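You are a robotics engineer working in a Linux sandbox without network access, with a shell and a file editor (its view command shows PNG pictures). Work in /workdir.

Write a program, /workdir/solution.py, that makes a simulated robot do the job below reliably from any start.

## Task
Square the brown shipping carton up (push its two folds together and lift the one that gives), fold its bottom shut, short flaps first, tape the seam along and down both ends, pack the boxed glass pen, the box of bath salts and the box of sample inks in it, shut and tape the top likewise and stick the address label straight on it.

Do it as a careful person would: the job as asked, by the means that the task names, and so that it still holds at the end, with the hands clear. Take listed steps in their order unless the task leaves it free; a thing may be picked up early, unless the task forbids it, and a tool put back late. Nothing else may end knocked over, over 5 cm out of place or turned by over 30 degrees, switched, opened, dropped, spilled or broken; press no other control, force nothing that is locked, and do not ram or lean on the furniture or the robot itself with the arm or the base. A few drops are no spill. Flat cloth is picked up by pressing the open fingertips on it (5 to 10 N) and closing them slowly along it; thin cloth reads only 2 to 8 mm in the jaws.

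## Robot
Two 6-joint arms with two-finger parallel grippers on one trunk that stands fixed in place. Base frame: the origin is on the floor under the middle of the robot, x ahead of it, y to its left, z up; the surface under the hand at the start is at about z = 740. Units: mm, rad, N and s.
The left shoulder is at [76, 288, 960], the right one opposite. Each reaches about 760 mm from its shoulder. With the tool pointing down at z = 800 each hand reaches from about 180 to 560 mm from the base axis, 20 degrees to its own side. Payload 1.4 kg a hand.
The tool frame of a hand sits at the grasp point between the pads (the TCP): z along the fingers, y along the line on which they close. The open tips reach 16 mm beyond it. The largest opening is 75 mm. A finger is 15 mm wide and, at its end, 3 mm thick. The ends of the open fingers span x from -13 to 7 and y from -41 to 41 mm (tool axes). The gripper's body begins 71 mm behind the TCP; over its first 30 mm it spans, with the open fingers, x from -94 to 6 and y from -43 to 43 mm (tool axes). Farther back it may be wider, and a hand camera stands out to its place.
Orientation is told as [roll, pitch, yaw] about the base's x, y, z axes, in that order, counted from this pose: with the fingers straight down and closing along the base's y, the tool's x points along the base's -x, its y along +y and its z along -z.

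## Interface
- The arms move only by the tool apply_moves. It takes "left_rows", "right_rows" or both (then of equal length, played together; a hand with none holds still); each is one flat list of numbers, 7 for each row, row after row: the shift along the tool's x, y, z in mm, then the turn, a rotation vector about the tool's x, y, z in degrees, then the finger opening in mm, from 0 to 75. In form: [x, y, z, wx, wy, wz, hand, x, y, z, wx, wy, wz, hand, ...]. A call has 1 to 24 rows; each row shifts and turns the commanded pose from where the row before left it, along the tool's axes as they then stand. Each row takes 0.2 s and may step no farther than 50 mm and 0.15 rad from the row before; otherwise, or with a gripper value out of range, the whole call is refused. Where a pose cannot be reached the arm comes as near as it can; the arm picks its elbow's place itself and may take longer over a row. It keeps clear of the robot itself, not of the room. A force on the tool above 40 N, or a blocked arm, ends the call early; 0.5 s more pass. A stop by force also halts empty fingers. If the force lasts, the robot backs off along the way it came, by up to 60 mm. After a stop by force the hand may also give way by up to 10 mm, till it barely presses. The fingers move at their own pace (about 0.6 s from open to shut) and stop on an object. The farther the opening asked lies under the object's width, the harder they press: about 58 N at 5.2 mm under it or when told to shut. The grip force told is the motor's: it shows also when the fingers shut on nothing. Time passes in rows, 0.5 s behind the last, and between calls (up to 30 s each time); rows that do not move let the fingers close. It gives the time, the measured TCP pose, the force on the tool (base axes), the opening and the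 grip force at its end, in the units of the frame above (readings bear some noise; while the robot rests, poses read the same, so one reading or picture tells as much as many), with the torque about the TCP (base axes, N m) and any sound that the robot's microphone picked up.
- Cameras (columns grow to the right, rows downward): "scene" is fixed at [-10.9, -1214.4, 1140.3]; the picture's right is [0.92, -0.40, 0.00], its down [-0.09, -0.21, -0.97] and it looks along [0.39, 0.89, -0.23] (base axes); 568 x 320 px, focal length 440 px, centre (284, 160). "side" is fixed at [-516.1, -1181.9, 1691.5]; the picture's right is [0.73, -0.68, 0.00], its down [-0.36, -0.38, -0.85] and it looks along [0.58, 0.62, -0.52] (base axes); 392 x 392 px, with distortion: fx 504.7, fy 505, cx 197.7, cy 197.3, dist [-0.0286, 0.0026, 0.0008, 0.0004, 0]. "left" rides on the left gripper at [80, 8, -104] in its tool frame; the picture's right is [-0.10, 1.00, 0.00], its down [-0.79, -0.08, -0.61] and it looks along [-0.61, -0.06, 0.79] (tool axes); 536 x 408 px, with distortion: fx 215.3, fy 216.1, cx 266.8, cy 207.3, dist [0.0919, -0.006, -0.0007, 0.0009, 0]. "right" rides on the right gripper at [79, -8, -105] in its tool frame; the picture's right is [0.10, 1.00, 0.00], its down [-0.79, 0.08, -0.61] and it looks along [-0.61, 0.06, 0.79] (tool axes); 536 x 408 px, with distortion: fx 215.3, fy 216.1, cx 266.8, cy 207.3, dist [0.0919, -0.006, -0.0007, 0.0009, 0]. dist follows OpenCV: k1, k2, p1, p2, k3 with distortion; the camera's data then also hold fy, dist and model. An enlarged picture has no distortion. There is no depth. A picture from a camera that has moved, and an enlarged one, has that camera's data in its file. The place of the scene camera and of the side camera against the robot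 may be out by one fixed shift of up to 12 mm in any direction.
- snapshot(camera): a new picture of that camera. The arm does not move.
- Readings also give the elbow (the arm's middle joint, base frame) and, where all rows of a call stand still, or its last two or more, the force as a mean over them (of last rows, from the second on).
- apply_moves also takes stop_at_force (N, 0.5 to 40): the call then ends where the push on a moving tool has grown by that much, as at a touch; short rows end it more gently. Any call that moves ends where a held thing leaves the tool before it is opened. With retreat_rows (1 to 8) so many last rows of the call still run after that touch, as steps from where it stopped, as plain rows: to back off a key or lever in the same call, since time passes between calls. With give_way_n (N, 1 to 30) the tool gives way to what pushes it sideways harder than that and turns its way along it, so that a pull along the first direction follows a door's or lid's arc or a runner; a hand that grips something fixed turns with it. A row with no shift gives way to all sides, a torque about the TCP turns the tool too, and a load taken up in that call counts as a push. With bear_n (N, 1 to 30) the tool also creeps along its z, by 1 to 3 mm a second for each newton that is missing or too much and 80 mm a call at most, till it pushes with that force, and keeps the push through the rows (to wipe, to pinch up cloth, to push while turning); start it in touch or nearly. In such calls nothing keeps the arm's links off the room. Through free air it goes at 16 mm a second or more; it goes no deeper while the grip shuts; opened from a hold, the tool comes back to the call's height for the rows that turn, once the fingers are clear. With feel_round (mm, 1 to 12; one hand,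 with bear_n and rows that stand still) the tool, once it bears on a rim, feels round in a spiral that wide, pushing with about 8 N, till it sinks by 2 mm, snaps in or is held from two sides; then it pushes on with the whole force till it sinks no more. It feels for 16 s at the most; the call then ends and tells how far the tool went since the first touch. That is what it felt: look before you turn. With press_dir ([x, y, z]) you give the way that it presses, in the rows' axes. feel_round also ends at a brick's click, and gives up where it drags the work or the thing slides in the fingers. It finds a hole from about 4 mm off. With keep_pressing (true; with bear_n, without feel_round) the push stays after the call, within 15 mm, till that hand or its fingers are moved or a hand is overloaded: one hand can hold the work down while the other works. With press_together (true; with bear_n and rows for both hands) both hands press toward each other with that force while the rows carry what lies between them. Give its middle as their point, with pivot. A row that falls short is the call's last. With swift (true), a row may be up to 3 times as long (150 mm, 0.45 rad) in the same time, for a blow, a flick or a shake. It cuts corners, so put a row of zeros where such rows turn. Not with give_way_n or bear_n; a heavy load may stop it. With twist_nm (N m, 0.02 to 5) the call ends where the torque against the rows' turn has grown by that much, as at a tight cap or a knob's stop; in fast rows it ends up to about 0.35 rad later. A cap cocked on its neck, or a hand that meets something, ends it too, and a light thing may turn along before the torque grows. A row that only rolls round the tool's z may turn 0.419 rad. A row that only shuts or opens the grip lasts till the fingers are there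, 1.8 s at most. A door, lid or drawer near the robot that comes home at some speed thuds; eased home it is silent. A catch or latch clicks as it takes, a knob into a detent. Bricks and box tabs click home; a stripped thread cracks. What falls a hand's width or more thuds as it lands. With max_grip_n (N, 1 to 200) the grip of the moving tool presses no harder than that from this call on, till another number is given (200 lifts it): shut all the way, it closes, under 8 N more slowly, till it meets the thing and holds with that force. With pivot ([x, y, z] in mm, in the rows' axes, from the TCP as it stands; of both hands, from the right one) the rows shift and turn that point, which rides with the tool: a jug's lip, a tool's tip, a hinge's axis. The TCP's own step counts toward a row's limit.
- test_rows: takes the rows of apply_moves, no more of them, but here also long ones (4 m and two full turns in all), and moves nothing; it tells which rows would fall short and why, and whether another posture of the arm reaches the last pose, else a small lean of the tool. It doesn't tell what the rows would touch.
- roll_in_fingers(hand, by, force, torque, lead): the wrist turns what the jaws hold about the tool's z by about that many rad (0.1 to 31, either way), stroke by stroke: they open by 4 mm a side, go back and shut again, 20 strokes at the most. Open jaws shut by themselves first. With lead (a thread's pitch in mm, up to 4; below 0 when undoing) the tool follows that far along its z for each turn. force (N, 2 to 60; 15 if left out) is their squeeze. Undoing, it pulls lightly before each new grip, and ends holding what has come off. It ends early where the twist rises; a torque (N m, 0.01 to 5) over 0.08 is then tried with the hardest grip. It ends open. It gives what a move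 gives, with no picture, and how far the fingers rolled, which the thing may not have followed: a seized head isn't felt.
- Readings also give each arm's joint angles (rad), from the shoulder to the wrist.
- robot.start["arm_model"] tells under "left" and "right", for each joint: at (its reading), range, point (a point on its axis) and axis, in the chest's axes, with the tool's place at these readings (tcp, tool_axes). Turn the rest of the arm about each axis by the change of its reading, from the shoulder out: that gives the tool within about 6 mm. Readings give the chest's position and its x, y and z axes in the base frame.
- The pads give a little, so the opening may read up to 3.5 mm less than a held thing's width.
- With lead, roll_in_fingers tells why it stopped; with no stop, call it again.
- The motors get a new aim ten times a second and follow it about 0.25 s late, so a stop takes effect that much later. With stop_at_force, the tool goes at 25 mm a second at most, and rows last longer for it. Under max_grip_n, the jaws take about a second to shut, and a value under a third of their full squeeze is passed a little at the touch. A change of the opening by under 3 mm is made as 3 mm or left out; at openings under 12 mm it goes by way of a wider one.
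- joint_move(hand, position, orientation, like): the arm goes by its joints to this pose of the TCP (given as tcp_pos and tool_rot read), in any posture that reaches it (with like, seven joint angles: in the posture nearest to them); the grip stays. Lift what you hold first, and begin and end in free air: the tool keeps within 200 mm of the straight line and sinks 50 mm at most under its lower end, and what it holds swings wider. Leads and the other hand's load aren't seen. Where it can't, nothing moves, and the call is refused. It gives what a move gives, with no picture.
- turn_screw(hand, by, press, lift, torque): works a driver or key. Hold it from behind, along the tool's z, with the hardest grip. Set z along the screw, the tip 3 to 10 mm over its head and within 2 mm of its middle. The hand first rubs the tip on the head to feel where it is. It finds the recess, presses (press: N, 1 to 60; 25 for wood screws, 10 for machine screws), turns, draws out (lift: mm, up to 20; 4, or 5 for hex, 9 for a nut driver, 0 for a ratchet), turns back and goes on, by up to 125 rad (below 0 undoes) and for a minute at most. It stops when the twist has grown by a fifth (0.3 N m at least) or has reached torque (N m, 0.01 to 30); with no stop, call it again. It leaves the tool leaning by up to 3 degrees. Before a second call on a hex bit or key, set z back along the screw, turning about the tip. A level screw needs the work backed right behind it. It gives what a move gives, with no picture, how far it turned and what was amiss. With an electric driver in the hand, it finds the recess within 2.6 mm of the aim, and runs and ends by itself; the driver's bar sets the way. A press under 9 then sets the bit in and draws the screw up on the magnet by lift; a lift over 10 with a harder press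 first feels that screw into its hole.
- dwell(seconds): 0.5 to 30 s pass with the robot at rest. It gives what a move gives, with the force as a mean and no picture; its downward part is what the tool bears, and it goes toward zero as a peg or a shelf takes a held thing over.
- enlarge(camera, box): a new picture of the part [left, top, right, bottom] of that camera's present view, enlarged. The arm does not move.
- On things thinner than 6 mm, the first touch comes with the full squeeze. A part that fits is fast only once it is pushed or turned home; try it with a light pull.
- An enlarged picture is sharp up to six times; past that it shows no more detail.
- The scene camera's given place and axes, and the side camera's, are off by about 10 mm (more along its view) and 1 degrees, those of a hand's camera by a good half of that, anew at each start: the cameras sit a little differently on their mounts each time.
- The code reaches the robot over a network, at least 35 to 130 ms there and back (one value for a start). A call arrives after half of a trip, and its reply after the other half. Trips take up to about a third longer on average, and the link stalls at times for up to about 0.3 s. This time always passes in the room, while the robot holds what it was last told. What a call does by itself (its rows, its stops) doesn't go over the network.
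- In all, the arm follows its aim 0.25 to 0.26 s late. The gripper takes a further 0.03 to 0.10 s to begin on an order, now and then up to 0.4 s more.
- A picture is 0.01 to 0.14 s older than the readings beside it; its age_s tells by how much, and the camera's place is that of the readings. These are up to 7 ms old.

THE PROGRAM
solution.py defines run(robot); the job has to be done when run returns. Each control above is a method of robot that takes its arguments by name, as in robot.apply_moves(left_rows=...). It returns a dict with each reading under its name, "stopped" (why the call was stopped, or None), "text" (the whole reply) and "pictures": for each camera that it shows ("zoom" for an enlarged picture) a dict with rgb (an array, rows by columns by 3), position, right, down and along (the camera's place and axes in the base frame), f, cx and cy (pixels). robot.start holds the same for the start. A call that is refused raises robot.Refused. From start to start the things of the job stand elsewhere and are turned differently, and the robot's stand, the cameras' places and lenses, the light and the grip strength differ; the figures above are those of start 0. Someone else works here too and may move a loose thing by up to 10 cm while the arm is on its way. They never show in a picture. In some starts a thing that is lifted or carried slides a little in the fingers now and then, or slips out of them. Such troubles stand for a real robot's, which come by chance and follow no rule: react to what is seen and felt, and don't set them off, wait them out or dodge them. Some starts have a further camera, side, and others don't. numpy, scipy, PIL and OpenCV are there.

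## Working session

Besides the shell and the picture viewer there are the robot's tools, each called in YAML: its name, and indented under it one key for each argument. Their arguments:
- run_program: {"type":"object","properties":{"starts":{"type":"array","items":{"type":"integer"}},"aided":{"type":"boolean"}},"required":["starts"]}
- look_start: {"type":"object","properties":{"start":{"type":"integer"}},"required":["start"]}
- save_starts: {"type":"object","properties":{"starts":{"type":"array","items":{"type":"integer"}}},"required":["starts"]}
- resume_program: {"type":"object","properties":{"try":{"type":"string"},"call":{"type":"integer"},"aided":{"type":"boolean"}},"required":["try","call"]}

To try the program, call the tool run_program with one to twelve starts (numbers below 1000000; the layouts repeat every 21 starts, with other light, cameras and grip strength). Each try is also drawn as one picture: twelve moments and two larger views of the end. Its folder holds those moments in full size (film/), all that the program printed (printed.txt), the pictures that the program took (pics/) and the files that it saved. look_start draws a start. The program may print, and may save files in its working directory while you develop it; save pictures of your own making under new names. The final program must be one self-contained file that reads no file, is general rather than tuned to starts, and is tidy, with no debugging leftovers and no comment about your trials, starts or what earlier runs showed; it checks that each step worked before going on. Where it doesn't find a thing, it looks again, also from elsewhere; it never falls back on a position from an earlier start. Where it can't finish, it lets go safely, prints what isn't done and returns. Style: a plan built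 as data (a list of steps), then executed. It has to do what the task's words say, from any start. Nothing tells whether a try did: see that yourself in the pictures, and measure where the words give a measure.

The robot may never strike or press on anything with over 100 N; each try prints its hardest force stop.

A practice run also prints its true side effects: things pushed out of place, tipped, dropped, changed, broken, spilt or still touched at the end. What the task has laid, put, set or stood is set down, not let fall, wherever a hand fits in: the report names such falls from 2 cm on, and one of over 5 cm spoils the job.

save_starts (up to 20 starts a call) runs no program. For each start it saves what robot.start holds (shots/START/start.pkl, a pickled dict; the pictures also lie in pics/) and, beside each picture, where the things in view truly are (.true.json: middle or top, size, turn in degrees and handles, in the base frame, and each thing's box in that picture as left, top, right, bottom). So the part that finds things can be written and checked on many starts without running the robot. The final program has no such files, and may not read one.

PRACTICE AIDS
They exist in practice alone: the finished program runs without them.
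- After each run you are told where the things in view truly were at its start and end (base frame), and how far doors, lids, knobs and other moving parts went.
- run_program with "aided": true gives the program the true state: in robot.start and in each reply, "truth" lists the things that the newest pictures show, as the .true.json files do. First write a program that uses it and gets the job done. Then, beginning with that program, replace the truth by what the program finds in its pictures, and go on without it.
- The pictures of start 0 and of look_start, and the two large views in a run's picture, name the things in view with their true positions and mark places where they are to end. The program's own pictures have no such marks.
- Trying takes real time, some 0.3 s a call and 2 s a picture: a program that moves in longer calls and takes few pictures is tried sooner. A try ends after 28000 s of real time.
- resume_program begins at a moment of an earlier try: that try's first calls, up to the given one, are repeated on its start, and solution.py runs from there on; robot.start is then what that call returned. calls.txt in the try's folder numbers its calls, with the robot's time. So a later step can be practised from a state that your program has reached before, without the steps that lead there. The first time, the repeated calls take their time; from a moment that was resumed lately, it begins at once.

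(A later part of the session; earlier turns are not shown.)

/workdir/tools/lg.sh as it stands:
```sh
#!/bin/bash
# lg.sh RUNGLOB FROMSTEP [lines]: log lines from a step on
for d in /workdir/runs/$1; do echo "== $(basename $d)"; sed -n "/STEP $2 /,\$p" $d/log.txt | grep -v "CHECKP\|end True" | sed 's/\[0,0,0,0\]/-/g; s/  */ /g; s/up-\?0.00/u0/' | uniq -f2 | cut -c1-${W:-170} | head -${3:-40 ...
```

```bash
cd /workdir && W=230 tools/lg.sh 089_start59 10 70; cat tools/shear.py
```

```text
== 089_start59
224 451s STEP 10 fold the short flaps of the bottom
231 469s . arrived l[ 0.1 3.9 -0.9] r[ 1.5 -0.2 0.6] | [386.9, -170.2, 9.7] up-1.00 c84.3 - [0,0,1,0]
232 470s . borne 0.0 [0.0, 0.0, 0.0] [0.0, 0.0, 0.0] l[1.2 1.2 0.3] r[-1.5 0.1 -3.1] | [388.9, -170.2, 9.7] up-1.00 c84.3 - [0,0,1,0]
233 471s . borne 0.5 [-0.2, -0.0, 0.0] [0.3, 0.0, 0.0] l[-0.2 -0.1 0. ] r[-1.2 -0.9 -2.7] | [399.3, -167.7, 8.8] up-1.00 c84.3 - [0,0,1,0]
234 472s . borne 1.0 [-0.2, -0.0, 0.0] [0.6, 0.1, 0.0] l[-0.1 0.1 -1.3] r[ 1.2 -0.7 -0.9] | [410.3, -165.9, 8.3] up-1.00 c84.2 - [0,0,1,0]
235 473s . borne 1.5 [-0.1, -0.0, 0.0] [0.3, 0.0, 0.0] l[-0.5 -0.3 -1.2] r[-0.5 -0.6 -2. ] | [419.4, -163.1, 6.5] up-1.00 c84.1 - [0,0,1,0]
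236 474s . borne 2.0 [-0.0, -0.0, 0.0] [0.4, 0.0, 0.0] l[ 0.8 -0.3 0.7] r[-0.4 -1.3 -2.3] | [430.3, -160.8, 4.4] up-1.00 c84.1 - [0,0,1,0]
236 474s . pushed l[ 0.8 -0.3 0.7] r[-0.4 -1.3 -2.3] | [430.3, -160.8, 4.4] up-1.00 c84.1 - [0,0,1,0]
241 483s seen [433.0, -160.4, 5.0] up-1.00 c83.4 [0,0,1,0] [0,0,-1,0] cpu1
241 483s true [430.3, -160.8, 4.4] up-1.00 c84.1 - [0,0,1,0] 
247 496s . arrived l[-0.5 0.3 1.6] r[ 0.9 -0.2 0.2] | [430.3, -160.8, 4.4] up-1.00 c84.1 - [0,0,1,0]
248 497s . borne 0.0 [0.0, 0.0, 0.0] [0.0, 0.0, 0.0] l[-1.2 -0.6 -0.5] r[ 0.5 -1.1 -1.6] | [430.5, -159.9, 4.4] up-1.00 c84.1 [0,1,0,1] [0,0,1,0]
249 498s . borne 0.4 [-0.1, -2.4, -0.7] [0.1, 2.6, -0.7] l[ 4.2 -2.7 -1.5] r[-3.1 2. -2.5] | [428.8, -158.5, 6.7] up-1.00 c77.9 [0,8,0,8] [0,0,1,0]
250 499s . borne 0.9 [-0.1, -4.4, -1.3] [0.1, 4.8, -1.4] l[ 0.4 -8.4 -1.5] r[-8. 10.1 -3.2] | [426.3, -157.3, 22.5] up-1.00 c54.7 [-2,6,-2,6] [0,0,1,0]
251 500s . borne 0.9 [-0.1, -2.7, -0.8] [0.1, 3.0, -0.9] l[ 2.6 -8.2 -2.2] r[-7.1 8.9 -3.9] | [426.4, -157.3, 22.6] up-1.00 c54.4 [-2,6,-2,6] [0,0,1,0]
252 501s . borne 0.9 [-0.0, -1.0, -0.4] [0.0, 1.4, -0.5] l[ 0.1 -5.7 -5.4] r[-6.1 5.8 -4.9] | [426.4, -157.3, 22.6] up-1.00 c54.4 [-2,5,-2,4] [0,0,1,0]
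253 502s . borne 0.9 [-0.0, -0.1, -0.1] [0.0, 0.3, -0.2] l[ 1.5 -3.7 -6. ] r[-3.7 2.1 -4.3] | [426.0, -157.7, 22.8] up-1.00 c54.4 [-2,2,-2,4] [0,0,1,0]
254 503s . borne 1.4 [-0.0, -0.8, -0.1] [0.0, 0.8, -0.2] l[ 2.8 0.9 -2.3] r[-1.7 -2.4 -2.8] | [426.3, -157.7, 23.7] up-1.00 c54.0 [-2,3,-2,4] [0,0,1,0]
255 504s . borne 1.8 [-0.0, -0.9, -0.3] [0.0, 1.0, -0.4] l[ 3. -0.6 1.5] r[-2.6 -1.6 -3.9] | [422.5, -154.8, 30.9] up-1.00 c49.5 [-2,3,-2,2] [0,0,1,0]
256 505s . borne 2.2 [-0.0, -1.0, -0.5] [0.0, 1.0, -0.5] l[ 1.4 -0.8 5.5] r[-2.5 -1.6 -6.2] | [425.8, -155.6, 33.6] up-1.00 c43.9 [-2,3,-2,2] [0,0,1,0]
257 506s . borne 2.7 [-0.0, -1.3, -1.2] [0.0, 1.0, -0.5] l[ 0.7 -2.6 10. ] r[-3. -1.1 -4.7] | [429.4, -157.3, 35.7] up-1.00 c38.3 [-2,3,-2,3] -
258 507s . borne 3.2 [-0.0, -1.7, -2.3] [0.0, 1.0, -0.7] l[ 0.2 -4.9 5.9] r[-2.3 -1.9 -5.4] | [431.4, -160.8, 37.1] up-1.00 c33.5 [-1,2,-2,3] -
259 508s . borne 3.6 [-0.0, -1.4, -2.7] [0.0, 0.8, -0.8] l[-2.2 0.7 -9.9] r[-0.5 -2.8 -4.4] | [430.3, -162.6, 39.0] up-1.00 c29.8 [-2,2,-1,3] -
260 509s . borne 3.6 [-0.0, -0.8, -1.6] [0.0, 0.8, -0.8] l[ -0.8 2.2 -10.9] r[ 0. -2.8 -4.8] | [430.2, -162.4, 39.0] up-1.00 c29.8 [-2,2,-1,3] -
261 510s . borne 3.6 [-0.0, -0.4, -1.0] [0.0, 0.8, -0.8] l[ -0.2 2.2 -11.2] r[-0.2 -2.9 -5.2] | [430.1, -162.5, 39.0] up-1.00 c29.8 [-1,2,-1,3] -
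262 511s . borne 3.6 [-0.0, -0.5, -0.9] [0.0, 0.8, -0.8] l[ -0.3 2.2 -11.2] r[-0.2 -2.9 -5.2] | [430.1, -162.5, 39.0] up-1.00 c29.8 [-1,2,-1,3] -
263 512s . borne 4.0 [-0.0, -0.4, -0.9] [0.0, 0.6, -0.8] l[ 0.2 6.1 -5.3] r[-1.1 -3.9 -5. ] | [427.7, -163.3, 41.3] up-1.00 c26.7 [-1,2,-1,3] -
264 513s . borne 4.5 [-0.0, -0.2, -0.5] [0.0, 0.4, -0.5] l[1.1 5. 0. ] r[ 2. -5.3 -1.6] | [430.2, -161.0, 43.7] up-1.00 c23.0 [-1,2,-1,3] -
265 514s . borne 5.0 [-0.0, -0.1, -0.3] [0.0, 0.1, -0.1] l[2. 6. 1.7] r[ 7.2 -6. 4.1] | [430.3, -156.7, 45.8] up-1.00 c18.6 [-2,2,-1,3] [0,0,-1,0]
266 515s . borne 5.4 [-0.0, -0.0, -0.4] [0.0, 0.1, -1.1] l[-3. 6.3 4.3] r[ 9.3 -6.1 8.6] | [430.4, -156.6, 46.0] up-1.00 c18.1 [-2,3,-2,3] [0,0,-1,0]
267 516s . borne 5.4 [-0.0, -0.1, -0.8] [0.0, 0.1, -3.1] l[-3.1 6.3 4.6] r[10.1 -7.7 3.9] | [431.3, -155.5, 46.0] up-1.00 c17.0 [-2,3,-2,3] -
268 518s . borne 5.9 [0.0, 0.1, -1.1] [-0.0, -0.4, -3.8] l[-9.7 6.9 7.1] r[12. -9.6 1.7] | [432.7, -155.8, 45.9] up-1.00 c16.5 [-2,4,-3,3] -
269 518s . borne 5.9 [0.0, 0.2, -1.7] [-0.0, -0.5, -4.0] l[-9.7 6.8 7.5] r[12.7 -9.6 1.5] | [432.7, -155.8, 45.9] up-1.00 c16.4 [-2,4,-3,3] -
270 520s . borne 5.9 [0.0, 0.2, -2.4] [-0.0, -0.5, -4.1] l[-9.7 6.8 7.5] r[11.7 -9.7 1.4] | [432.7, -155.8, 45.9] up-1.00 c16.4 [-2,4,-3,3] -
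271 520s . borne 5.9 [0.0, 0.3, -3.1] [-0.0, -0.5, -4.2] l[-9.7 7.3 6.5] r[11.7 -9.7 1.4] | [432.7, -155.8, 45.9] up-1.00 c16.4 [-2,4,-3,3] -
272 522s . borne 6.3 [0.0, 0.8, -3.4] [-0.0, -1.1, -4.1] l[-12.5 9.6 8.5] r[13.3 -9.5 5.7] | [433.2, -156.7, 45.9] up-1.00 c16.1 [-2,4,-3,3] [0,0,-1,0]
273 522s . borne 6.3 [0.0, 0.9, -4.0] [-0.0, -1.2, -4.7] l[-11.8 9.9 9.1] r[12.6 -8.9 5.2] | [433.2, -156.7, 46.0] up-1.00 c16.0 [-2,4,-3,3] [0,0,-1,0]
274 524s . borne 6.3 [0.0, 1.1, -4.6] [-0.0, -1.4, -5.3] l[-12.2 10.4 7.8] r[12.9 -8.7 5.3] | [433.2, -156.7, 46.0] up-1.00 c16.0 [-2,4,-3,3] [0,0,-1,0]
275 524s . borne 6.8 [0.1, 1.8, -4.8] [-0.1, -2.3, -5.6] l[-10.2 17.2 10.5] r[13.7 -9. 8.8] | [432.4, -158.0, 45.9] up-1.00 c14.8 [-3,3,-3,4] [0,0,-2,0]
276 526s . borne 7.2 [0.1, 2.4, -4.9] [-0.1, -3.4, -6.0] l[-7.7 16.5 16.8] r[ 11.8 -16.8 2.5] | [432.9, -158.6, 45.9] up-1.00 c14.9 [-3,4,-3,4] [0,0,-2,0]
277 527s . borne 7.2 [0.1, 2.3, -5.6] [-0.1, -2.5, -5.5] l[-8.2 16.7 15.6] r[ 12.3 -16.6 2.6] | [432.9, -158.6, 45.9] up-1.00 c14.9 [-3,4,-3,4] [0,0,-2,0]
278 528s . borne 7.2 [0.1, 2.2, -6.2] [-0.0, -1.7, -5.0] l[-8. 16.5 15.8] r[ 12.5 -15.9 2.8] | [432.9, -158.6, 45.9] up-1.00 c14.9 [-3,4,-3,4] [0,0,-2,0]
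279 529s . borne 7.2 [0.1, 2.1, -6.9] [-0.0, -1.0, -4.5] l[-8.4 16.8 15.8] r[ 12.4 -15.5 2.8] | [432.9, -158.6, 45.9] up-1.00 c14.9 [-3,4,-3,4] [0,0,-2,0]
280 530s . borne 7.6 [0.1, 3.0, -7.1] [-0.0, -0.7, -4.0] l[-5.5 13.3 18.9] r[13.2 -8.9 5.6] | [433.4, -158.1, 46.0] up-1.00 c14.9 [-3,4,-3,4] [0,0,-2,0]
281 531s . borne 7.6 [0.1, 3.3, -7.6] [-0.0, -0.7, -4.0] l[-4.5 14.2 18.9] r[13.2 -8.9 5.6] | [434.0, -157.7, 45.8] up-1.00 c15.3 [-3,4,-3,4] [0,0,-1,0]
282 532s . borne 7.6 [0.1, 3.6, -8.0] [-0.0, -0.7, -3.9] l[-4.5 14.1 18.7] r[13.3 -9.7 5.6] | [434.1, -157.7, 45.8] up-1.00 c15.4 [-3,4,-3,4] -
283 533s . borne 7.6 [0.1, 3.9, -8.5] [-0.0, -0.6, -3.8] l[-3.7 16.2 18.6] r[13.9 -9.7 5.6] | [434.2, -157.7, 45.9] up-1.00 c15.4 [-3,4,-3,4] -
284 534s . borne 8.1 [0.1, 5.1, -8.4] [-0.0, -0.8, -3.8] l[-2.1 22. 15.7] r[16.3 -6. 9.3] | [434.8, -156.7, 45.9] up-1.00 c15.3 [-3,4,-3,2] -
285 535s . borne 8.1 [0.1, 4.9, -8.2] [-0.0, -1.0, -4.1] l[-2.3 21.8 15.7] r[16.7 -5.2 9.2] | [434.9, -156.7, 45.9] up-1.00 c15.3 [-3,4,-3,2] -
286 536s . borne 8.1 [0.1, 4.7, -8.0] [-0.0, -1.4, -4.4] l[-2.3 21.8 15.7] r[16.8 -6. 8.7] | [434.9, -156.7, 45.9] up-1.00 c15.3 [-3,4,-3,2] -
287 537s . borne 8.1 [0.1, 4.6, -7.9] [-0.0, -1.6, -4.7] l[-2.2 21.8 16.2] r[16. -5.2 8.2] | [435.0, -156.7, 45.9] up-1.00 c15.2 [-3,4,-3,2] -
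288 538s . borne 8.6 [0.1, 5.2, -7.2] [-0.1, -2.3, -4.9] l[-1.9 21.3 16.5] r[ 23.7 -10.2 20.6] | [436.4, -154.6, 46.0] up-1.00 c13.7 [-1,3,-3,2] [-2,0,1,0]
289 539s . borne 8.6 [0.1, 4.8, -7.0] [-0.1, -2.8, -5.3] l[-1.3 20.7 16.4] r[ 24.2 -10.9 21.3] | [436.4, -154.6, 46.0] up-1.00 c13.7 [-1,3,-3,2] [-2,0,1,0]
290 540s . borne 8.6 [0.1, 4.5, -6.7] [-0.1, -3.4, -5.8] l[-0.7 20.9 16.4] r[ 24.3 -11.7 21.3] | [436.4, -154.7, 45.9] up-1.00 c13.7 [-1,3,-3,1] [-2,0,1,0]
291 541s . borne 8.6 [0.1, 4.2, -6.5] [-0.1, -3.9, -6.2] l[-1.7 20.5 15.8] r[ 23.8 -12. 20.4] | [436.4, -154.8, 45.9] up-1.00 c13.7 [-1,3,-3,1] [-2,0,1,0]
292 542s . borne 9.0 [0.1, 4.6, -5.9] [-0.1, -5.1, -6.2] l[ 0.3 17. 17.6] r[ 28.5 -13. 32.9] | [437.4, -152.4, 46.1] up-1.00 c11.9 [1,2,-5,0] [-4,0,1,0]
293 543s . borne 9.0 [0.1, 4.3, -5.7] [-0.2, -5.9, -6.7] l[ 1. 16.8 17.2] r[ 28. -13.5 32.2] | [437.7, -152.1, 46.0] up-1.00 c11.8 [1,2,-5,0] [-4,0,1,0]
294 544s . borne 9.0 [0.1, 4.0, -5.5] [-0.2, -6.6, -7.1] l[ 1.2 16.6 17.6] r[ 28.9 -13.3 33.4] | [437.7, -152.1, 46.0] up-1.00 c11.8 [1,2,-5,0] [-4,0,1,0]
295 545s . borne 9.0 [0.1, 3.7, -5.3] [-0.2, -7.4, -7.6] l[ 0.8 16.2 17.6] r[ 27.4 -14.9 32.3] | [437.5, -152.3, 46.1] up-1.00 c11.8 [1,2,-5,0] [-4,0,1,0]
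295 545s . folded 9.0 l[ 0.8 16.2 17.6] r[ 27.4 -14.9 32.3] | [437.5, -152.3, 46.1] up-1.00 c11.8 [1,2,-5,0] [-4,0,1,0]
337 606s seen None cpu20
337 606s true [354.5, -216.6, 45.4] up-1.00 c53.1 [1,1,0,-1] [1,0,1,1] BAD
337 606s AID
337 606s PRINT fold the short flaps of the bottom: there is no room to work in @ fold_short_flaps>arrange>roomiest>first
349 656s . arrived l[ 0.4 -0.1 0.7] r[ 0.9 -0.7 1.8] | [354.5, -216.6, 45.3] up-1.00 c53.1 [1,1,0,-1] [1,0,1,1]
350 658s . borne 0.0 [0.0, 0.0, 0.0] [0.0, 0.0, 0.0] l[-0.4 1.1 -0.6] r[-0.8 1. -1.3] | [354.5, -216.6, 45.3] up-1.00 c53.1 [1,1,0,-1] [1,0,1,1]
351 659s . borne 0.5 [0.1, -0.1, 0.0] [0.1, -0.1, 0.0] l[ 0.9 0.9 -1.2] r[ 0.1 -0.3 -1.4] | [354.5, -216.6, 45.3] up-1.00 c53.1 [1,1,0,-1] [1,0,1,1]
352 660s . borne 1.0 [0.1, -0.2, 0.0] [0.1, -0.1, 0.0] l[ 0.1 -0. -0.5] r[ 0.2 0.6 -0.8] | [354.5, -216.6, 45.3] up-1.00 c53.1 [1,1,0,-1] [1,0,1,1]
353 661s . borne 1.5 [0.1, -0.2, 0.0] [0.1, -0.2, 0.0] l[ 0.6 0.7 -0.4] r[ 0.6 0.5 -0.6] | [354.5, -216.6, 45.3] up-1.00 c53.1 [1,1,0,-1] [1,0,1,1]
354 662s . borne 2.0 [0.1, -0.2, 0.0] [0.1, -0.2, 0.0] l[-0.7 1.7 -3.3] r[ 1.4 -0.3 -0.7] | [354.5, -216.6, 45.3] up-1.00 c53.1 [1,1,0,-1] [1,0,1,1]
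import glob,re,sys
for f in sorted(sum((glob.glob('/workdir/runs/'+a+'/log.txt') for a in sys.argv[1:]),[])):
    step=None; rows=[]; pre=''; seen=''
    for l in open(f):
        if ' STEP ' in l: step=int(l.split()[3])
        if step==9 and ('clamped' in l or 'carried' in l): pre+=re.search(r' c([\d.]+)',l)[1]+' '
        if step!=10: continue
        if ' seen ' in l and 'None' not in l: seen=re.search(r' c([\d.]+)',l)[1]
        m=re.match(r'(\d+) .*\. (arrived|borne|folded|pushed) .*\| \[(.*?)\] up(\S+) c([\d.]+) \[(.*?)\]',l)
        if not m: continue
        if m[2]=='arrived': rows=[]
        rows.append((float(m[5]),m[6].split(',')[1],float(m[3].split(',')[2])))
        if m[2]=='folded': print(f.split('/')[-2],pre,'seen',seen,'|',' '.join(f"{r[0]:.0f}({r[1]})" for r in rows[:9]),'| end',rows[-1][0],'dyaw %.0f'%(rows[min(8,len(rows)-1)][2]-rows[0][2]))
```

```bash
cd /workdir && python3 tools/shear.py '08[2-9]_*' '07[6-9]_*' | cut -c1-200; W=200 tools/lg.sh 089_start59 8 24; head -c 1500 runs/089_start59/trace.txt; cat tools/jl.py
```

```text
076_start5 89.5 86.9  seen  | 87(0) 87(150) | end 87.4 dyaw -0
076_start6 90.6 88.4  seen  | 88(0) 88(146) | end 88.4 dyaw 1
076_start7 92.0 89.8  seen  | 90(0) 89(147) | end 88.6 dyaw 0
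078_start6  seen  | 88(0) 88(0) 88(0) 87(0) 62(0) 61(0) 62(0) 62(0) 64(0) | end 35.9 dyaw 19
078_start6  seen 68.8 | 69(0) 69(1) 68(2) 63(1) 64(1) 64(1) 64(1) 64(1) 64(1) | end 46.0 dyaw 24
078_start6  seen 65.4 | 65(1) 65(1) 63(2) 60(2) 60(2) 60(2) 60(2) 60(2) 59(2) | end 47.0 dyaw 24
082_start1 86.9 83.3  seen  | 83(0) 83(1) 83(10) 83(19) 83(28) 83(33) 83(38) 84(44) 84(48) | end 87.4 dyaw 0
082_start2 92.2 95.1  seen 91.6 | 93(0) 93(0) 93(7) 93(15) 93(22) 93(27) 93(35) 93(42) 93(46) | end 92.4 dyaw -0
082_start8 89.7 87.9  seen  | 88(0) 88(1) 88(9) 88(18) 88(28) 88(28) 88(28) 88(27) 88(28) | end 87.4 dyaw 0
084_start13 91.2 89.6  seen  | 90(0) 90(0) 90(7) 89(15) 86(27) 86(33) 86(40) 86(45) 86(51) | end 87.3 dyaw 0
084_start14 92.4 94.0  seen  | 94(0) 94(0) 94(8) 94(16) 94(24) 94(31) 94(37) 94(42) 94(46) | end 92.3 dyaw 0
084_start16 89.7 89.8  seen  | 90(0) 90(1) 90(8) 90(16) 90(24) 90(29) 90(36) 90(44) 90(52) | end 89.8 dyaw 0
084_start22 90.5 86.7  seen  | 87(0) 87(0) 87(8) 87(16) 87(25) 87(31) 87(37) 87(44) 87(48) | end 87.5 dyaw -0
084_start32 91.2 88.3  seen  | 88(0) 88(1) 88(10) 88(21) 88(28) 88(28) 88(30) 88(39) 88(48) | end 87.8 dyaw 0
085_start17 91.0 89.5  seen 88.9 | 89(0) 89(1) 89(10) 89(19) 89(27) 89(34) 89(39) 89(43) 89(51) | end 89.0 dyaw 0
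085_start18 91.1 90.9  seen  | 91(0) 91(1) 91(9) 91(18) 91(26) 91(33) 91(39) 91(43) 91(48) | end 91.0 dyaw -0
085_start19 92.0 98.1  seen  | 98(0) 98(0) 98(8) 98(15) 98(21) 98(28) 98(34) 98(41) 97(47) | end 86.7 dyaw -0
085_start19 92.0 98.1  seen 88.1 | 87(78) 87(78) 87(79) 87(85) 87(85) 87(93) 87(101) 87(109) 87(116) | end 87.8 dyaw 0
085_start21 90.3 95.2  seen  | 94(0) 93(0) 93(10) 93(19) 93(27) 93(33) 93(39) 93(45) 93(50) | end 92.3 dyaw -0
085_start35 92.0 90.8  seen  | 91(0) 90(0) 90(9) 90(17) 90(25) 90(31) 90(37) 90(42) 90(49) | end 90.5 dyaw -0
085_start36 90.7 97.2  seen 89.9 | 90(0) 90(2) 90(11) 90(21) 90(22) 90(20) 90(21) 90(27) 90(35) | end 89.9 dyaw 0
086_start24 90.4 91.2  seen  | 91(0) 91(0) 91(8) 91(18) 91(24) 91(30) 91(37) 91(46) 91(53) | end 91.3 dyaw -0
086_start25 91.3 92.0  seen  | 92(0) 92(0) 92(9) 92(19) 92(26) 92(33) 92(38) 92(44) 92(48) | end 91.5 dyaw 0
086_start38 93.5 94.7  seen 88.5 | 90(0) 90(0) 90(8) 90(18) 90(24) 90(29) 90(37) 90(45) 90(51) | end 90.3 dyaw 0
086_start39 91.7 91.7  seen  | 92(0) 92(0) 92(8) 92(18) 92(25) 92(31) 92(37) 92(43) 92(48) | end 92.0 dyaw 0
086_start40 92.3 93.3  seen  | 93(0) 93(1) 93(8) 93(16) 93(23) 93(28) 93(35) 93(42) 93(50) | end 92.2 dyaw 0
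086_start56 91.5 91.8  seen  | 92(0) 92(1) 92(9) 92(19) 92(26) 92(32) 92(36) 92(43) 92(48) | end 91.4 dyaw 0
087_start26 89.9 92.7  seen  | 92(0) 92(2) 92(11) 92(20) 92(30) 92(30) 92(30) 92(29) 92(30) | end 91.2 dyaw 0
087_start27 88.8 88.0  seen  | 88(0) 88(1) 88(10) 88(19) 88(26) 88(32) 88(38) 88(44) 88(50) | end 88.3 dyaw 0
087_start28 91.5 91.7  seen 87.9 | 88(0) 88(2) 88(10) 88(20) 88(30) 87(30) 87(29) 87(29) 87(29) | end 87.4 dyaw 0
087_start30 91.5 92.8  seen  | 93(0) 92(0) 92(9) 92(19) 92(27) 92(27) 92(27) 92(29) 92(35) | end 91.5 dyaw -0
087_start31 92.2 91.2  seen  | 91(0) 91(2) 91(10) 91(19) 91(20) 91(19) 91(19) 91(21) 91(28) | end 90.9 dyaw -0
087_start33 90.6 92.0  seen  | 92(0) 92(2) 92(9) 92(19) 92(29) 92(29) 92(29) 92(28) 91(30) | end 90.8 dyaw 1
089_start42 89.4 90.9  seen  | 91(0) 91(0) 91(8) 91(16) 91(23) 91(30) 91(36) 91(43) 91(51) | end 88.2 dyaw -0
089_start44 91.6 97.0  seen  | 96(0) 94(1) 94(10) 94(20) 94(20) 94(24) 94(29) 95(36) 95(43) | end 89.5 dyaw 0
089_start47 91.1 92.1  seen  | 92(0) 92(0) 92(8) 92(16) 92(24) 92(31) 92(37) 92(42) 92(49) | end 91.9 dyaw 0
089_start57 89.9 95.9  seen 89.2 | 90(0) 90(0) 90(10) 90(18) 90(25) 90(29) 90(35) 90(44) 90(50) | end 90.3 dyaw 0
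089_start59 89.8 84.5  seen 83.4 | 84(0) 84(1) 78(8) 55(6) 54(6) 54(5) 54(2) 54(3) 50(3) | end 11.8 dyaw 26
089_start61 90.8 92.6  seen  | 93(0) 92(1) 92(9) 92(17) 93(24) 93(30) 93(36) 92(44) 92(52) | end 92.4 dyaw -0
== 089_start59
191 358s STEP 8 square the carton
197 367s . arrived l[ 1.5 -1.9 1.8] r[1.5 0.6 1.1] | [362.9, -232.4, 4.9] u0 c71.1 - -
198 369s . bent 72.9 l[ 2.4 -2.8 1.9] r[-0.2 -3.5 4.6] | [363.3, -235.0, 4.8] u0 c69.6 - -
200 376s . bent 114.0 l[ 1.3 -2.6 -0.2] r[-5.6 4.7 -8.4] | [358.4, -172.0, 4.6] u0 c121.0 - -
201 379s . bent 114.0 l[ 1.3 -4.2 3.8] r[-5.9 4.1 -8.4] | [358.6, -172.0, 4.6] u0 c120.9 - -
202 382s . bent 136.0 l[ 2.1 -4.1 4.4] r[ -3.8 -13.1 2.9] | [357.4, -157.7, 4.6] u0 c135.0 - -
204 403s . bent 90.0 l[ 2.8 -4.4 5.6] r[-0.9 1.1 -0.4] | [362.7, -207.7, 4.8] u0 c92.6 - -
208 407s seen [362.6, -208.7, 4.9] u0 c93.5 [2,4,0,-1] [0,0,0,1] cpu0
208 407s true [362.6, -207.7, 4.8] u0 c92.6 - - 
208 407s STEP 9 stand the carton bottom up
214 424s . arrived l[-1.5 0.4 -1.4] r[ 0. -0.5 -0.3] | [362.6, -207.7, 4.8] u0 c92.6 - -
216 427s . clamped l[-0.5 -2.4 1.9] r[-1.8 2.5 0.2] | [363.4, -209.6, 5.1] u0 c89.8 - -
218 436s . carried l[ 4.7 -2.6 9.6] r[-3.5 3.2 5.1] | [387.7, -169.7, 8.2] up-1.00 c84.5 - -
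224 451s seen [388.0, -170.3, 9.8] up-1.00 c84.7 [1,-1,1,2] [0,0,-1,2] cpu1
224 451s true [386.9, -170.2, 9.7] up-1.00 c84.3 - [0,0,1,0] 
224 451s STEP 10 fold the short flaps of the bottom
231 469s . arrived l[ 0.1 3.9 -0.9] r[ 1.5 -0.2 0.6] | [386.9, -170.2, 9.7] up-1.00 c84.3 - [0,0,1,0]
232 470s . borne 0.0 [0.0, 0.0, 0.0] [0.0, 0.0, 0.0] l[1.2 1.2 0.3] r[-1.5 0.1 -3.1] | [388.9, -170.2, 9.7] up-1.00 c84.3 - [0,0,1,0]
233 471s . borne 0.5 [-0.2, -0.0, 0.0] [0.3, 0.0, 0.0] l[-0.2 -0.1 0. ] r[-1.2 -0.9 -2.7] | [399.3, -167.7, 8.8] up-1.00 c84.3 - [0,0,1,0]
234 472s . borne 1.0 [-0.2, -0.0, 0.0] [0.6, 0.1, 0.0] l[-0.1 0.1 -1.3] r[ 1.2 -0.7 -0.9] | [410.3, -165.9, 8.3] up-1.00 c84.2 - [0,0,1,0]
235 473s . borne 1.5 [-0.1, -0.0, 0.0] [0.3, 0.0, 0.0] l[-0.5 -0.3 -1.2] r[-0.5 -0.6 -2. ] | [419.4, -163.1, 6.5] up-1.00 c84.1 - [0,0,1,0]
236 474s . borne 2.0 [-0.0, -0.0, 0.0] [0.4, 0.0, 0.0] l[ 0.8 -0.3 0.7] r[-0.4 -1.3 -2.3] | [430.3, -160.8, 4.4] up-1.00 c84.1 - [0,0,1,0]
236 474s . pushed l[ 0.8 -0.3 0.7] r[-0.4 -1.3 -2.3] | [430.3, -160.8, 4.4] up-1.00 c84.1 - [0,0,1,0]
241 483s seen [433.0, -160.4, 5.0] up-1.00 c83.4 [0,0,1,0] [0,0,-1,0] cpu1
1 0s +0.6 look><lambda>>_ | l [267  49 939] e[0. 0. 0.] 0.0d L0.0 F[0 0 1] w75 
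2 0s +0.8 look><lambda>>_ | r [ 289 -263  939] e[0. 0. 0.] 0.0d L0.0 F[0 0 0] w75 
3 0s +0.8 look><lambda>>_ | r [ 289 -263  939] e[0. 0. 0.] 0.0d L0.0 F[0 0 0] w75 
4 0s +0.7 look><lambda>>_ | l [267  49 939] e[0. 0. 0.] 0.0d L0.0 F[0 0 1] w75 
5 3s +1.3 travel><lambda>>_ | l [294 272 996] e[ 0.8 -0.2 -0.3] 0.2d L0.0 F[ 2 -1  3] w75 
6 4s +0.7 align><lambda>>_ 
7 8s +2.3 travel><lambda>>_ | r [ 334 -165  930] e[ 0.   0.6 -1.4] 0.5d L0.0 F[-3 -5  0] w75 
8 0s +0.7 look><lambda>>_ | r [ 334 -165  930] e[ 0.   0.6 -1.4] 0.5d L0.0 F[-3 -5  0] w75 
9 12s +1.8 travel><lambda>>_ | r [ 271 -356  975] e[0.2 0.1 1. ] 0.3d L0.0 F[1 5 2] w75 
10 0s +0.6 look><lambda>>_ | r [ 271 -356  975] e[0.2 0.1 1. ] 0.3d L0.0 F[1 5 2] w75 
11 18s +3.4 travel><lambda>>_ | r [ 311 -375  889] e[-4.3  6.9  1.7] 6.6d L0.0 F[-3  5  2] w75 
12 18s +0.7 travel><lambda>>_ | r [ 316 -381  886] e[ 0.1  0.5 -1.1] 0.3d L0.0 F[-3  5 -1] w75 
13 0s +0.7 look><lambda>>_ | r [ 316 -381  886] e[ 0.1  0.5 -1.1] 0.3d L0.0 F[-3  5 -1] w75 
14 23s +2.5 travel><lambda>>_ | r [ 361 -148  901] e[ 2.1  0.6 -0.5] 0.3d L0.0 F[-2 -4 -3] w75 
15 0s +0.8 look><lambda>>_ | r [ 361 -148  901] e[ 2.1  0.6 -0.5] 0.3d L0.0 F[-2 -4 -3] w75 
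16 26s +1.8 travel><lambda>>_ | r [ 452 -284  908] e[-0.7 -1.  -2.4] 0.4d L0.0 F[-5  1 -1] w75 
17 0s +0.8 look><lambda>>_ | r [ 452 -284  908] e[-0.7 -1.  -2.4] 0.4d L0.0 F[-5  1 -1] w75 
18 32s +3.7 travel><lambda>>_ import pickle,sys,numpy as np
np.set_printoptions(precision=2,suppress=True,linewidth=200)
def joints(run):
    out=[]
    with open(f'/workdir/runs/{run}/joints.pkl','rb') as h:
        while True:
            try: out.append(pickle.load(h))
            except EOFError: return out
if __name__=='__main__':
    last=None
    for n,name,where,goal,q,way,lead,push,w,rows,ang,sent in joints(sys.argv[1]):
        if name==sys.argv[2]:
            if int(sys.argv[3])<=n<=int(sys.argv[4]): print(n,where[:8],'goal',np.degrees(goal).round(1),'d',np.degrees(goal-last).round(1),'way',way.astype(int),'res',np.degrees(goal-q),'lead',np.degrees(lead).round(1))
            last=goal
```

```bash
cd /workdir && cat src/rig.py
```

```text
# ----------------------------------------------------------------------------------------------------------------------
# Moving and looking
# ----------------------------------------------------------------------------------------------------------------------

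TRUNK = [Box(pose(), [-200, -420, 740], [164, 420, 885]), Box(pose(), [-120, -55, 800], [0, 55, 1800])]
PARKED = {"left": np.array([0.12, -0.3, 1.95, 1.15, 1.57, 0]), "right": np.array([-0.4, -0.2, 1.9, 1.2, 1.57, 0])}
JOINT_WEIGHTS = np.array([1.0, 1, 0.8, 0.5, 0.4, 0.25])
FADING = 0.025                                                    # the turn of a joint, in rad, after which its correction is stale
Way = namedtuple("Way", "poses qs picks cost")


def joint_line(a, b, step=0.04):
    return np.linspace(a, b, 2 + int(np.abs(b - a).max() / step))[1:]


def between(ours, theirs):
    """For rows of two sets of balls, how near they come to each other."""
    (a, a_radii), (b, b_radii) = ours, theirs
    squares = (a ** 2).sum(-1)[:, :, None] + (b ** 2).sum(-1)[:, None] - 2 * a @ b.transpose(0, 2, 1)
    return (np.sqrt(np.maximum(squares, 0)) - a_radii[:, None] - b_radii).min(axis=(1, 2))


class Rig:
    """Both arms, their cameras and the things that they must keep clear of."""

    def __init__(self, robot):
        self.robot = robot
        self.left, self.right = self.arms = [Arm(name, robot.start) for name in HANDS]
        self.obstacles, self.heard = {}, ""
        self.squeeze = 0.0                                        # mm by which plans may cut into their safety margins
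        self.wariness = 0.0                                       # mm that the robot's guard has wanted between the arms beyond them
        self.random = np.random.default_rng(0)

    def other(self, arm):
        return self.right if arm is self.left else self.left

    def besides(self, *names):
        """The boxes of all obstacles but these."""
        return [box for name, boxes in self.obstacles.items() if name not in names for box in boxes]

    @contextmanager
    def without(self, *names, **instead):
        """For planning, lets these obstacles be gone for a while, and others be there instead."""
        obstacles, self.obstacles = self.obstacles, {name: boxes for name, boxes in self.obstacles.items() if name not in names} | instead
        try:
            yield
        finally:
            self.obstacles = obstacles

    def call(self, name, **arguments):
        try:
            reply = getattr(self.robot, name)(**arguments)
        except self.robot.Refused as refusal:
            raise Trouble(f"the robot refused {name}: {refusal}") from refusal
        self.heard += " ".join(re.findall(r"heard:.*", reply["text"]))
        if "left_tcp_pos" in reply:
            for arm in self.arms:
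                arm.read(reply)
        return reply

    def look(self, arm, at=None, span=None):
        """A picture of the hand's camera, or one enlarged to so many mm around a point."""
        if at is None:
            picture = Picture(self.call("snapshot", camera=arm.name)["pictures"][arm.name])
        else:
            seen = apply(inv(arm.tool @ arm.camera), at)
            (u, v), half = arm.lens.project(seen)[0], np.clip(arm.lens.focal[0] * span / 2 / seen[2], 34, 200)
            u, v = np.clip(u, 1.3 * half, arm.lens.width - 1.3 * half), np.clip(v, half, arm.lens.height - half)
            box = [int(k) for k in (u - 1.3 * half, v - half, u + 1.3 * half, v + half)]
            picture = Picture(self.call("enlarge", camera=arm.name, box=box)["pictures"]["zoom"])
        return self.placed(arm, picture)

    def watch(self, arm, points, distances, elevations=(35, 80), bearings=(-180, 180)):
        """A picture of these points, from a free posture that shows them well.

        Distances, elevations and bearings are the ranges in which the camera may be, from the points' middle."""
        middle, other = np.mean(points, axis=0), self.other(arm)
        far, up, about, roll, above = self.random.uniform(*np.transpose([distances, elevations, bearings, (-180, 180), (5, 28)]), (3000, 5)).T
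        eyes = middle + far[:, None] * (spun(Z, np.radians(about)) @ spun(Y, -np.radians(up)))[..., 0]
        tools = arm.aimed(eyes, middle, roll, above)
        qs, slack = arm.chain.inverse(tools)
        qs, cameras = qs[slack > 0.05], tools[slack > 0.05] @ arm.camera
        seen = (points - cameras[:, None, :3, 3]) @ cameras[:, :3, :3]
        lens = arm.lens
        lens.hidden = arm.own_mask(lens)
        shown = lens.clear(lens.project(seen.reshape(-1, 3))).reshape(seen.shape[:2]) & (seen[..., 2] > 15)
        centres, radii = other.balls(other.goal)
        balls = (centres - cameras[:, None, :3, 3]) @ cameras[:, :3, :3]
        shown &= ((balls ** 2).sum(axis=2)[:, None] - np.maximum(unit(seen) @ balls.swapaxes(1, 2), 0) ** 2 > radii ** 2).all(axis=2)
        costs = np.linalg.norm((qs - arm.goal) * JOINT_WEIGHTS, axis=1) - 10 * shown.mean(axis=1) + far[slack > 0.05] / 300
        qs = qs[np.argsort(costs)[:150]]
        for q in qs[self.clearance(arm, qs) > 25][:3] if len(qs) else ():
            try:
                self.travel(arm, q)
                return self.look(arm)
            except Trouble:
                continue
        return self.look(arm)

    def placed(self, arm, picture):
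        picture.arm, picture.bent, picture.tool = arm, arm.bent, arm.tool
        picture.frame, other = picture.tool @ arm.camera, self.other(arm)
        ours, theirs = (np.column_stack([centres[0], radii]) for centres, radii in (arm.balls(arm.q), other.balls(other.q)))
        picture.cover(arm.own_mask(picture), np.vstack([ours[:9], theirs]))
        grey = picture.find_grey()
        picture.grey = arm.grey = arm.grey if grey is None else grey
        return picture

    def play(self, paths, pushes=None, **options):
        """Moves arms through rows of joint angles, together. Tells whether they went all the way."""
        count, pushes = max(len(path) for path in paths.values()), pushes or {}
        rows, states = {arm: [] for arm in paths}, {arm: [(arm.sent, arm.goal, arm.push)] for arm in paths}
        for k in range(count):
            aims = {}
            for arm, path in paths.items():
                q = path[min(k, len(path) - 1)]
                arm.way = np.where(np.abs(q - arm.goal) > 1e-3, np.sign(q - arm.goal), arm.way)
                arm.lead = arm.lead * np.exp(-np.abs(q - arm.goal) / FADING)
                if arm in pushes:
                    arm.push = pushes[arm][min(k, len(pushes[arm]) - 1)]
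                arm.goal, aims[arm] = q, arm.aim(q)
            parts = 1 + int(max(max(np.divide(gap(arm.sent, aims[arm]), (49, 8.4))) for arm in paths))
            for arm in paths:
                start = arm.sent
                for part in range(parts):
                    aim = blend(start, aims[arm], (part + 1) / parts)
                    step, arm.sent = inv(arm.sent) @ aim, aim
                    rows[arm].append([*step[:3, 3], *np.degrees(logm(step[:3, :3])), arm.grip])
                    states[arm].append((arm.sent, arm.goal, arm.push))
        for done in range(0, len(next(iter(rows.values()))), 24):
            batch = {arm.name + "_rows": np.ravel(rows[arm][done:done + 24]).tolist() for arm in paths}
            reply = self.call("apply_moves", **batch, **options)
            cut_short = reply["stopped"] or "out of reach" in reply["text"]
            if cut_short:
                self.take_stock(reply, {arm: states[arm][done:] for arm in paths})
            if any(arm.has_lost_load() for arm in paths):
                raise Trouble("a hand has lost what it held")
            if cut_short:
                return False
        return True

    def take_stock(self, reply, states):
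        """Works out what the arms are commanded to after a call that has ended early. The states are those between its rows."""
        shortfalls = re.findall(r"(left|right) hand out of reach\D*(\d+).*?short by ([\d.]+) mm and ([\d.]+) rad", reply["text"])
        self.wariness += 6 * ("other arm" in reply["text"])
        for arm in states:
            arm.resume()
            arm.adrift = True
            for hand, row, distance, angle in () if reply["stopped"] else sorted(shortfalls, key=lambda fall: fall[0] == arm.name)[-1:]:
                (before, _, _), (after, _, _) = states[arm][int(row) - 1:int(row) + 1]
                missing = np.dot([float(distance), np.degrees(float(angle))], [1, 5]) / (np.dot(gap(before, after), [1, 5]) + 1e-6)
                arm.sent = blend(after, before, min(missing, 1) * (hand == arm.name))

    def align(self, arm):
        """Commands the arm's pose outright, so that the steps of further rows start from a known one."""
        aim = arm.aim(arm.goal)
        angles = Rotation.from_matrix(aim[:3, :3] @ DOWN.T).as_euler("xyz")
        with suppress(Trouble):
            self.call("joint_move", hand=arm.name, position=aim[:3, 3].tolist(), orientation=angles.tolist(), like=np.insert(arm.angles, 2, 0).tolist())
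            arm.sent, arm.adrift = aim, False

    def settle(self, *arms, within=2.0, at=TIP, rounds=3):
        """Corrects the aims until the tools have come to where they are wanted. Tells whether nothing is in their way."""
        for _ in range(rounds):
            before = {arm: (arm.lag(at), arm.lead) for arm in arms
                      if max(np.linalg.norm(arm.lag(at)), gap(arm.tool, arm.target)[1] / 0.7) > within}
            if not before:
                break
            for arm in before:
                error = arm.goal - arm.q
                error[np.abs(error) < 2e-3] = 0
                arm.lead = np.clip(arm.lead + np.where(error * arm.way < 0, 0.5, 0.8) * error, -0.35, 0.35)
                arm.way = np.where(error != 0, np.sign(error), arm.way)
            self.play({arm: [arm.goal] for arm in before})
            if any(lag @ lag > 25 and arm.lag(at) @ lag > 0.75 * lag @ lag for arm, (lag, _) in before.items()):
                for arm, (_, lead) in before.items():
                    arm.lead = lead
                return False
        return True

    def fingers(self, openings, **options):
        """Opens or shuts fingers, and waits till they are at rest."""
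        for arm, opening in openings.items():
            arm.grip = float(opening)
        for _ in range(3):
            before = {arm: arm.width for arm in openings}
            self.play({arm: [arm.goal] * 3 for arm in openings}, **options)
            if all(min(abs(arm.width - arm.grip), 4 * abs(arm.width - before[arm])) < 3 for arm in openings):
                break

    def straight(self, goals, thrusts=None, step=25.0, degrees=6.0, rows=1, at=TIP, **options):
        """Moves tools together along straight lines, each to a pose or through a list of poses.

        Thrusts are the forces with which the point "at" of a tool shall push when it gets to these poses."""
        point = {arm: pose(at[arm] if isinstance(at, dict) else at) for arm in goals}
        keys = {arm: np.array([arm.target, *np.reshape(poses, (-1, 4, 4))]) @ point[arm] for arm, poses in goals.items()}
        count = len(next(iter(keys.values()))) - 1
        marks = [k + (part + 1) / parts for k in range(count)
                 for parts in [max(rows, *(len(line(poses[k:k + 2], step, degrees)) for poses in keys.values()))]
                 for part in range(parts)]
        paths, pushes = {}, {}
        for arm, poses in keys.items():
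            legs = [int(np.ceil(mark)) - 1 for mark in marks]
            paths[arm] = arm.follow([blend(poses[k], poses[k + 1], mark - k) for k, mark in zip(legs, marks)] @ inv(point[arm]))
            if paths[arm] is None:
                raise Trouble(f"the {arm.name} arm cannot follow its way")
            forces = np.vstack([arm.thrust, np.broadcast_to((thrusts or {}).get(arm, np.zeros(3)), (count, 3))])
            pushes[arm] = [arm.bend_for(q, forces[k] + (mark - k) * (forces[k + 1] - forces[k]), point[arm][:3, 3])
                           for q, k, mark in zip(paths[arm], legs, marks)]
            arm.thrust = forces[-1]
        if not self.play(paths, pushes, **options):
            raise Trouble("a move has been stopped short")

    def clearance(self, arm, qs, ignore=(), grip=None, other=None, touched=(), thrust=None):
        """For rows of joint angles, how near the arm and its load come to anything.

        The other arm counts where it stands, or at the given angles; ignore names obstacles, "table" or "arm".
        The touched boxes count as well, but not for the fingertips, which push with the given thrust."""
        centres, radii = arm.balls(qs, grip)
        room = np.full(len(centres), 200.0)
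        if "table" not in ignore:
            room = np.minimum(room, (centres[..., 2] - radii - TABLE).min(axis=1))
        for box in TRUNK:
            room = np.minimum(room, (box.distance(centres[:, 4:]) - radii[4:]).min(axis=1))
        if room.min() < 30:
            hand, sizes = arm.commanded_balls(qs, grip)
            room = np.minimum(room, (TRUNK[0].distance(hand[:, len(arm.link_of):]) - sizes[len(arm.link_of):]).min(axis=1) - 3)
        shoulder = np.linalg.norm(centres[:, 15:, None] - centres[:, None, :4], axis=-1) - radii[15:, None] - radii[:4]
        room = np.minimum(room, shoulder.min(axis=(1, 2)) - 10)
        for box in self.besides(*ignore):
            room = np.minimum(room, (box.distance(centres) - radii).min(axis=1))
        for box in touched:
            apart = box.distance(centres[:, :-8]) - radii[:-8]
            room = np.minimum(room, (apart + np.where(radii[:-8] < 8.5, 8, 0)).min(axis=1))
        if "arm" not in ignore:
            partner = self.other(arm)
            room = np.minimum(room, between((centres, radii), partner.balls(partner.goal if other is None else other)) - 8)
            theirs = partner.commanded_balls((partner.goal if other is None else other) + partner.push)
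            for aims in [qs] if thrust is None else [qs, qs + arm.bend_for(qs, thrust)]:
                room = np.minimum(room, between(arm.commanded_balls(aims, grip), theirs) - self.wariness)
        return room

    def plan(self, arm, layers, costs=0.0, links=None, touched=None, others=None, room=5.0, **scene):
        """Finds the best row of poses, one out of each layer, or None.

        Links tell which choice may follow which (True: only the same one); else any that differs little may. For each
        layer, touched gives boxes that only the fingertips may come near, and others the other arm's angles."""
        layers = np.asarray(layers)
        qs, slack = (a.reshape(layers.shape[:2] + a.shape[1:]) for a in arm.chain.inverse(layers))
        price = np.where(slack > 0, costs + 60 * np.maximum(0.3 - slack, 0) ** 2, np.inf)
        alive, totals, parents = [], None, []
        for k in range(len(layers)):
            here = np.flatnonzero(np.isfinite(price[k]))
            if k and len(here):
                allowed = here[:, None] == alive[-1] if links is True else np.ones((len(here), len(totals)), bool)
                to, of = np.nonzero(allowed if np.ndim(links) < 2 else links[np.ix_(here, alive[-1])])
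                steps, ways = np.abs(qs[k, here[to]] - qs[k - 1, alive[-1][of]]), np.full(allowed.shape, np.inf)
                ways[to, of] = np.where(steps.max(axis=1) < 0.9, totals[of] + 6 * (steps ** 2).sum(axis=1), np.inf)
                here, ways = (a[np.isfinite(ways).any(axis=1)] for a in (here, ways))
            if not len(here):
                return None
            free = self.clearance(arm, qs[k, here], other=None if others is None else others[k],
                                  touched=touched[k] if touched else (), **scene)
            good = free >= room - self.squeeze
            if not good.any():
                return None
            totals = price[k, here[good]] + 0.01 * np.maximum(25 - free[good], 0) ** 2
            if k:
                totals += ways[good].min(axis=1)
                parents.append(ways[good].argmin(axis=1))
            alive.append(here[good])
        picks = [np.argmin(totals)]
        for parent in parents[::-1]:
            picks.insert(0, parent[picks[0]])
        picks = [options[pick] for options, pick in zip(alive, picks)]
        rows = np.arange(len(layers))
        return Way(layers[rows, picks], qs[rows, picks], picks, totals.min())

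    def choose(self, arm, ways, costs=0.0, **options):
        """The best of several rows of poses, or None."""
        return self.plan(arm, np.swapaxes(ways, 0, 1), np.divide(costs, len(ways[0])), True, **options)

    def plan_both(self, wishes):
        """Ways for both arms that keep clear of each other, or None. The wishes are the arguments of plan."""
        best = None
        for leader, follower in (self.arms, self.arms[::-1]):
            one = self.plan(leader, **{**wishes[leader], "ignore": (*wishes[leader].get("ignore", ()), "arm")})
            if one is None:
                return None
            with leader.supposing(grip=wishes[leader]["grip"]):
                two = self.plan(follower, **wishes[follower], others=one.qs)
            if two is not None and (best is None or one.cost + two.cost < sum(way.cost for way in best.values())):
                best = {leader: one, follower: two}
        return best

    def route(self, arm, goal, ignore=(), margin=22.0):
        """A way through free air from where the arm stands to these joint angles, or None."""
        start = arm.goal
        ends = np.array([start, goal])
        near_ends = np.minimum(self.clearance(arm, ends, ignore) - 2, margin)
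        weight = JOINT_WEIGHTS

        def free(a, b):
            qs = joint_line(a, b)
            away = np.abs((qs[:, None] - ends) * weight).sum(axis=2)
            return (self.clearance(arm, qs, ignore) >= np.minimum(margin, (near_ends + 40 * away).min(axis=1))).all()

        def grow(tree, towards, reach):
            nodes, parents = tree
            k = np.argmin((((np.array(nodes) - towards) * weight) ** 2).sum(axis=1))
            distance = np.linalg.norm((towards - nodes[k]) * weight)
            new = nodes[k] + (towards - nodes[k]) * min(1, reach / max(distance, 1e-9))
            if not free(nodes[k], new):
                return None
            nodes.append(new)
            parents.append(k)
            return new

        def branch(tree):
            k, nodes = len(tree[0]) - 1, []
            while k >= 0:
                nodes.append(tree[0][k])
                k = tree[1][k]
            return nodes

        way = [start, goal] if free(start, goal) else None
        trees = [([start], [-1]), ([goal], [-1])]
        for n in range(1500):
            if way:
                break
            towards = start + (goal - start) * self.random.random() + self.random.normal(0, 0.25 + n / 1200, 6) / np.sqrt(weight)
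            new = grow(trees[n % 2], np.clip(towards, arm.chain.low, arm.chain.high), self.random.uniform(0.08, 0.5))
            if new is not None and grow(trees[1 - n % 2], new, 9) is not None:
                way = branch(trees[0])[::-1] + branch(trees[1])[1:]
        if not way:
            return None
        if len(way) > 2:
            way = [start] + [q for a, b in zip(way, way[1:]) for q in joint_line(a, b, 0.2)]
            for _ in range(40):
                i, j = np.sort(self.random.integers(0, len(way), 2))
                if j > i + 1 and free(way[i], way[j]):
                    way = way[:i + 1] + list(joint_line(way[i], way[j], 0.2)) + way[j + 1:]
        return np.array([q for a, b in zip(way, way[1:]) for q in joint_line(a, b, 0.02)])

    def travel(self, arm, goal, ignore=(), pace=1.0):
        """Takes the arm through free air to a pose or to joint angles."""
        if np.ndim(goal) == 2:
            (goal,), (slack,) = arm.chain.inverse(goal)
            if slack < -0.03:
                raise Trouble(f"a pose is out of the {arm.name} arm's reach")
        for _ in range(3):
            way = self.route(arm, goal, ignore)
            if way is None:
                break
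            tools = arm.chain.motions(np.vstack([arm.goal, way]))[:, 5] @ arm.chain.tool
            lengths = [max(np.divide(gap(a, b), (38, 6.8))) for a, b in zip(tools, tools[1:])]
            lengths = np.maximum(lengths, np.abs(np.diff(np.vstack([arm.goal, way]), axis=0)).max(axis=1) / 0.16) / pace
            marks = np.r_[0, np.cumsum(lengths)]
            stops = np.linspace(0, marks[-1], 2 + int(marks[-1]))[1:]
            rows = np.column_stack([np.interp(stops, marks, column) for column in np.vstack([arm.goal, way]).T])
            arm.relax()
            if self.play({arm: rows}):
                if arm.adrift or np.linalg.norm(arm.lag()) > 15:
                    self.align(arm)
                return
            self.withdraw(arm)
        raise Trouble(f"the {arm.name} arm finds no free way")

    def park(self, arm):
        """Takes an arm out of the way."""
        if np.abs(arm.goal - PARKED[arm.name]).max() > 0.1:
            arm.adrift = True
            self.travel(arm, PARKED[arm.name])

    def gather(self, goals):
        """Takes the arms to their joint angles, first the one that the other leaves more room for."""
        def room(arm):
            return between(arm.balls(joint_line(arm.goal, goals[arm])), self.other(arm).balls(self.other(arm).goal)).min()
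        order = sorted(goals, key=room, reverse=True)
        if len(order) > 1 and room(order[0]) < 35:
            self.park(order[1])
        for arm in order:
            self.travel(arm, goals[arm])

    def withdraw(self, arm):
        """Ends all pushing, and backs the hand off from what it may touch."""
        arm.goal, arm.adrift = np.clip(arm.q, arm.chain.low, arm.chain.high), True
        arm.relax()
        self.align(arm)
        self.play({arm: [arm.goal] * 2})
        if self.clearance(arm, arm.goal)[0] < 20:
            back = -arm.target[:3, 2]
            ways = [line([arm.target, shifted(arm.target, 45 * unit(way))], 15) for way in (back, back + Z, Z, back + 0.3 * Z + arm.side * Y)]
            ways = [qs for qs in map(arm.follow, ways) if qs is not None]
            if ways:
                self.play({arm: max(ways, key=lambda qs: self.clearance(arm, qs).sum())})
```

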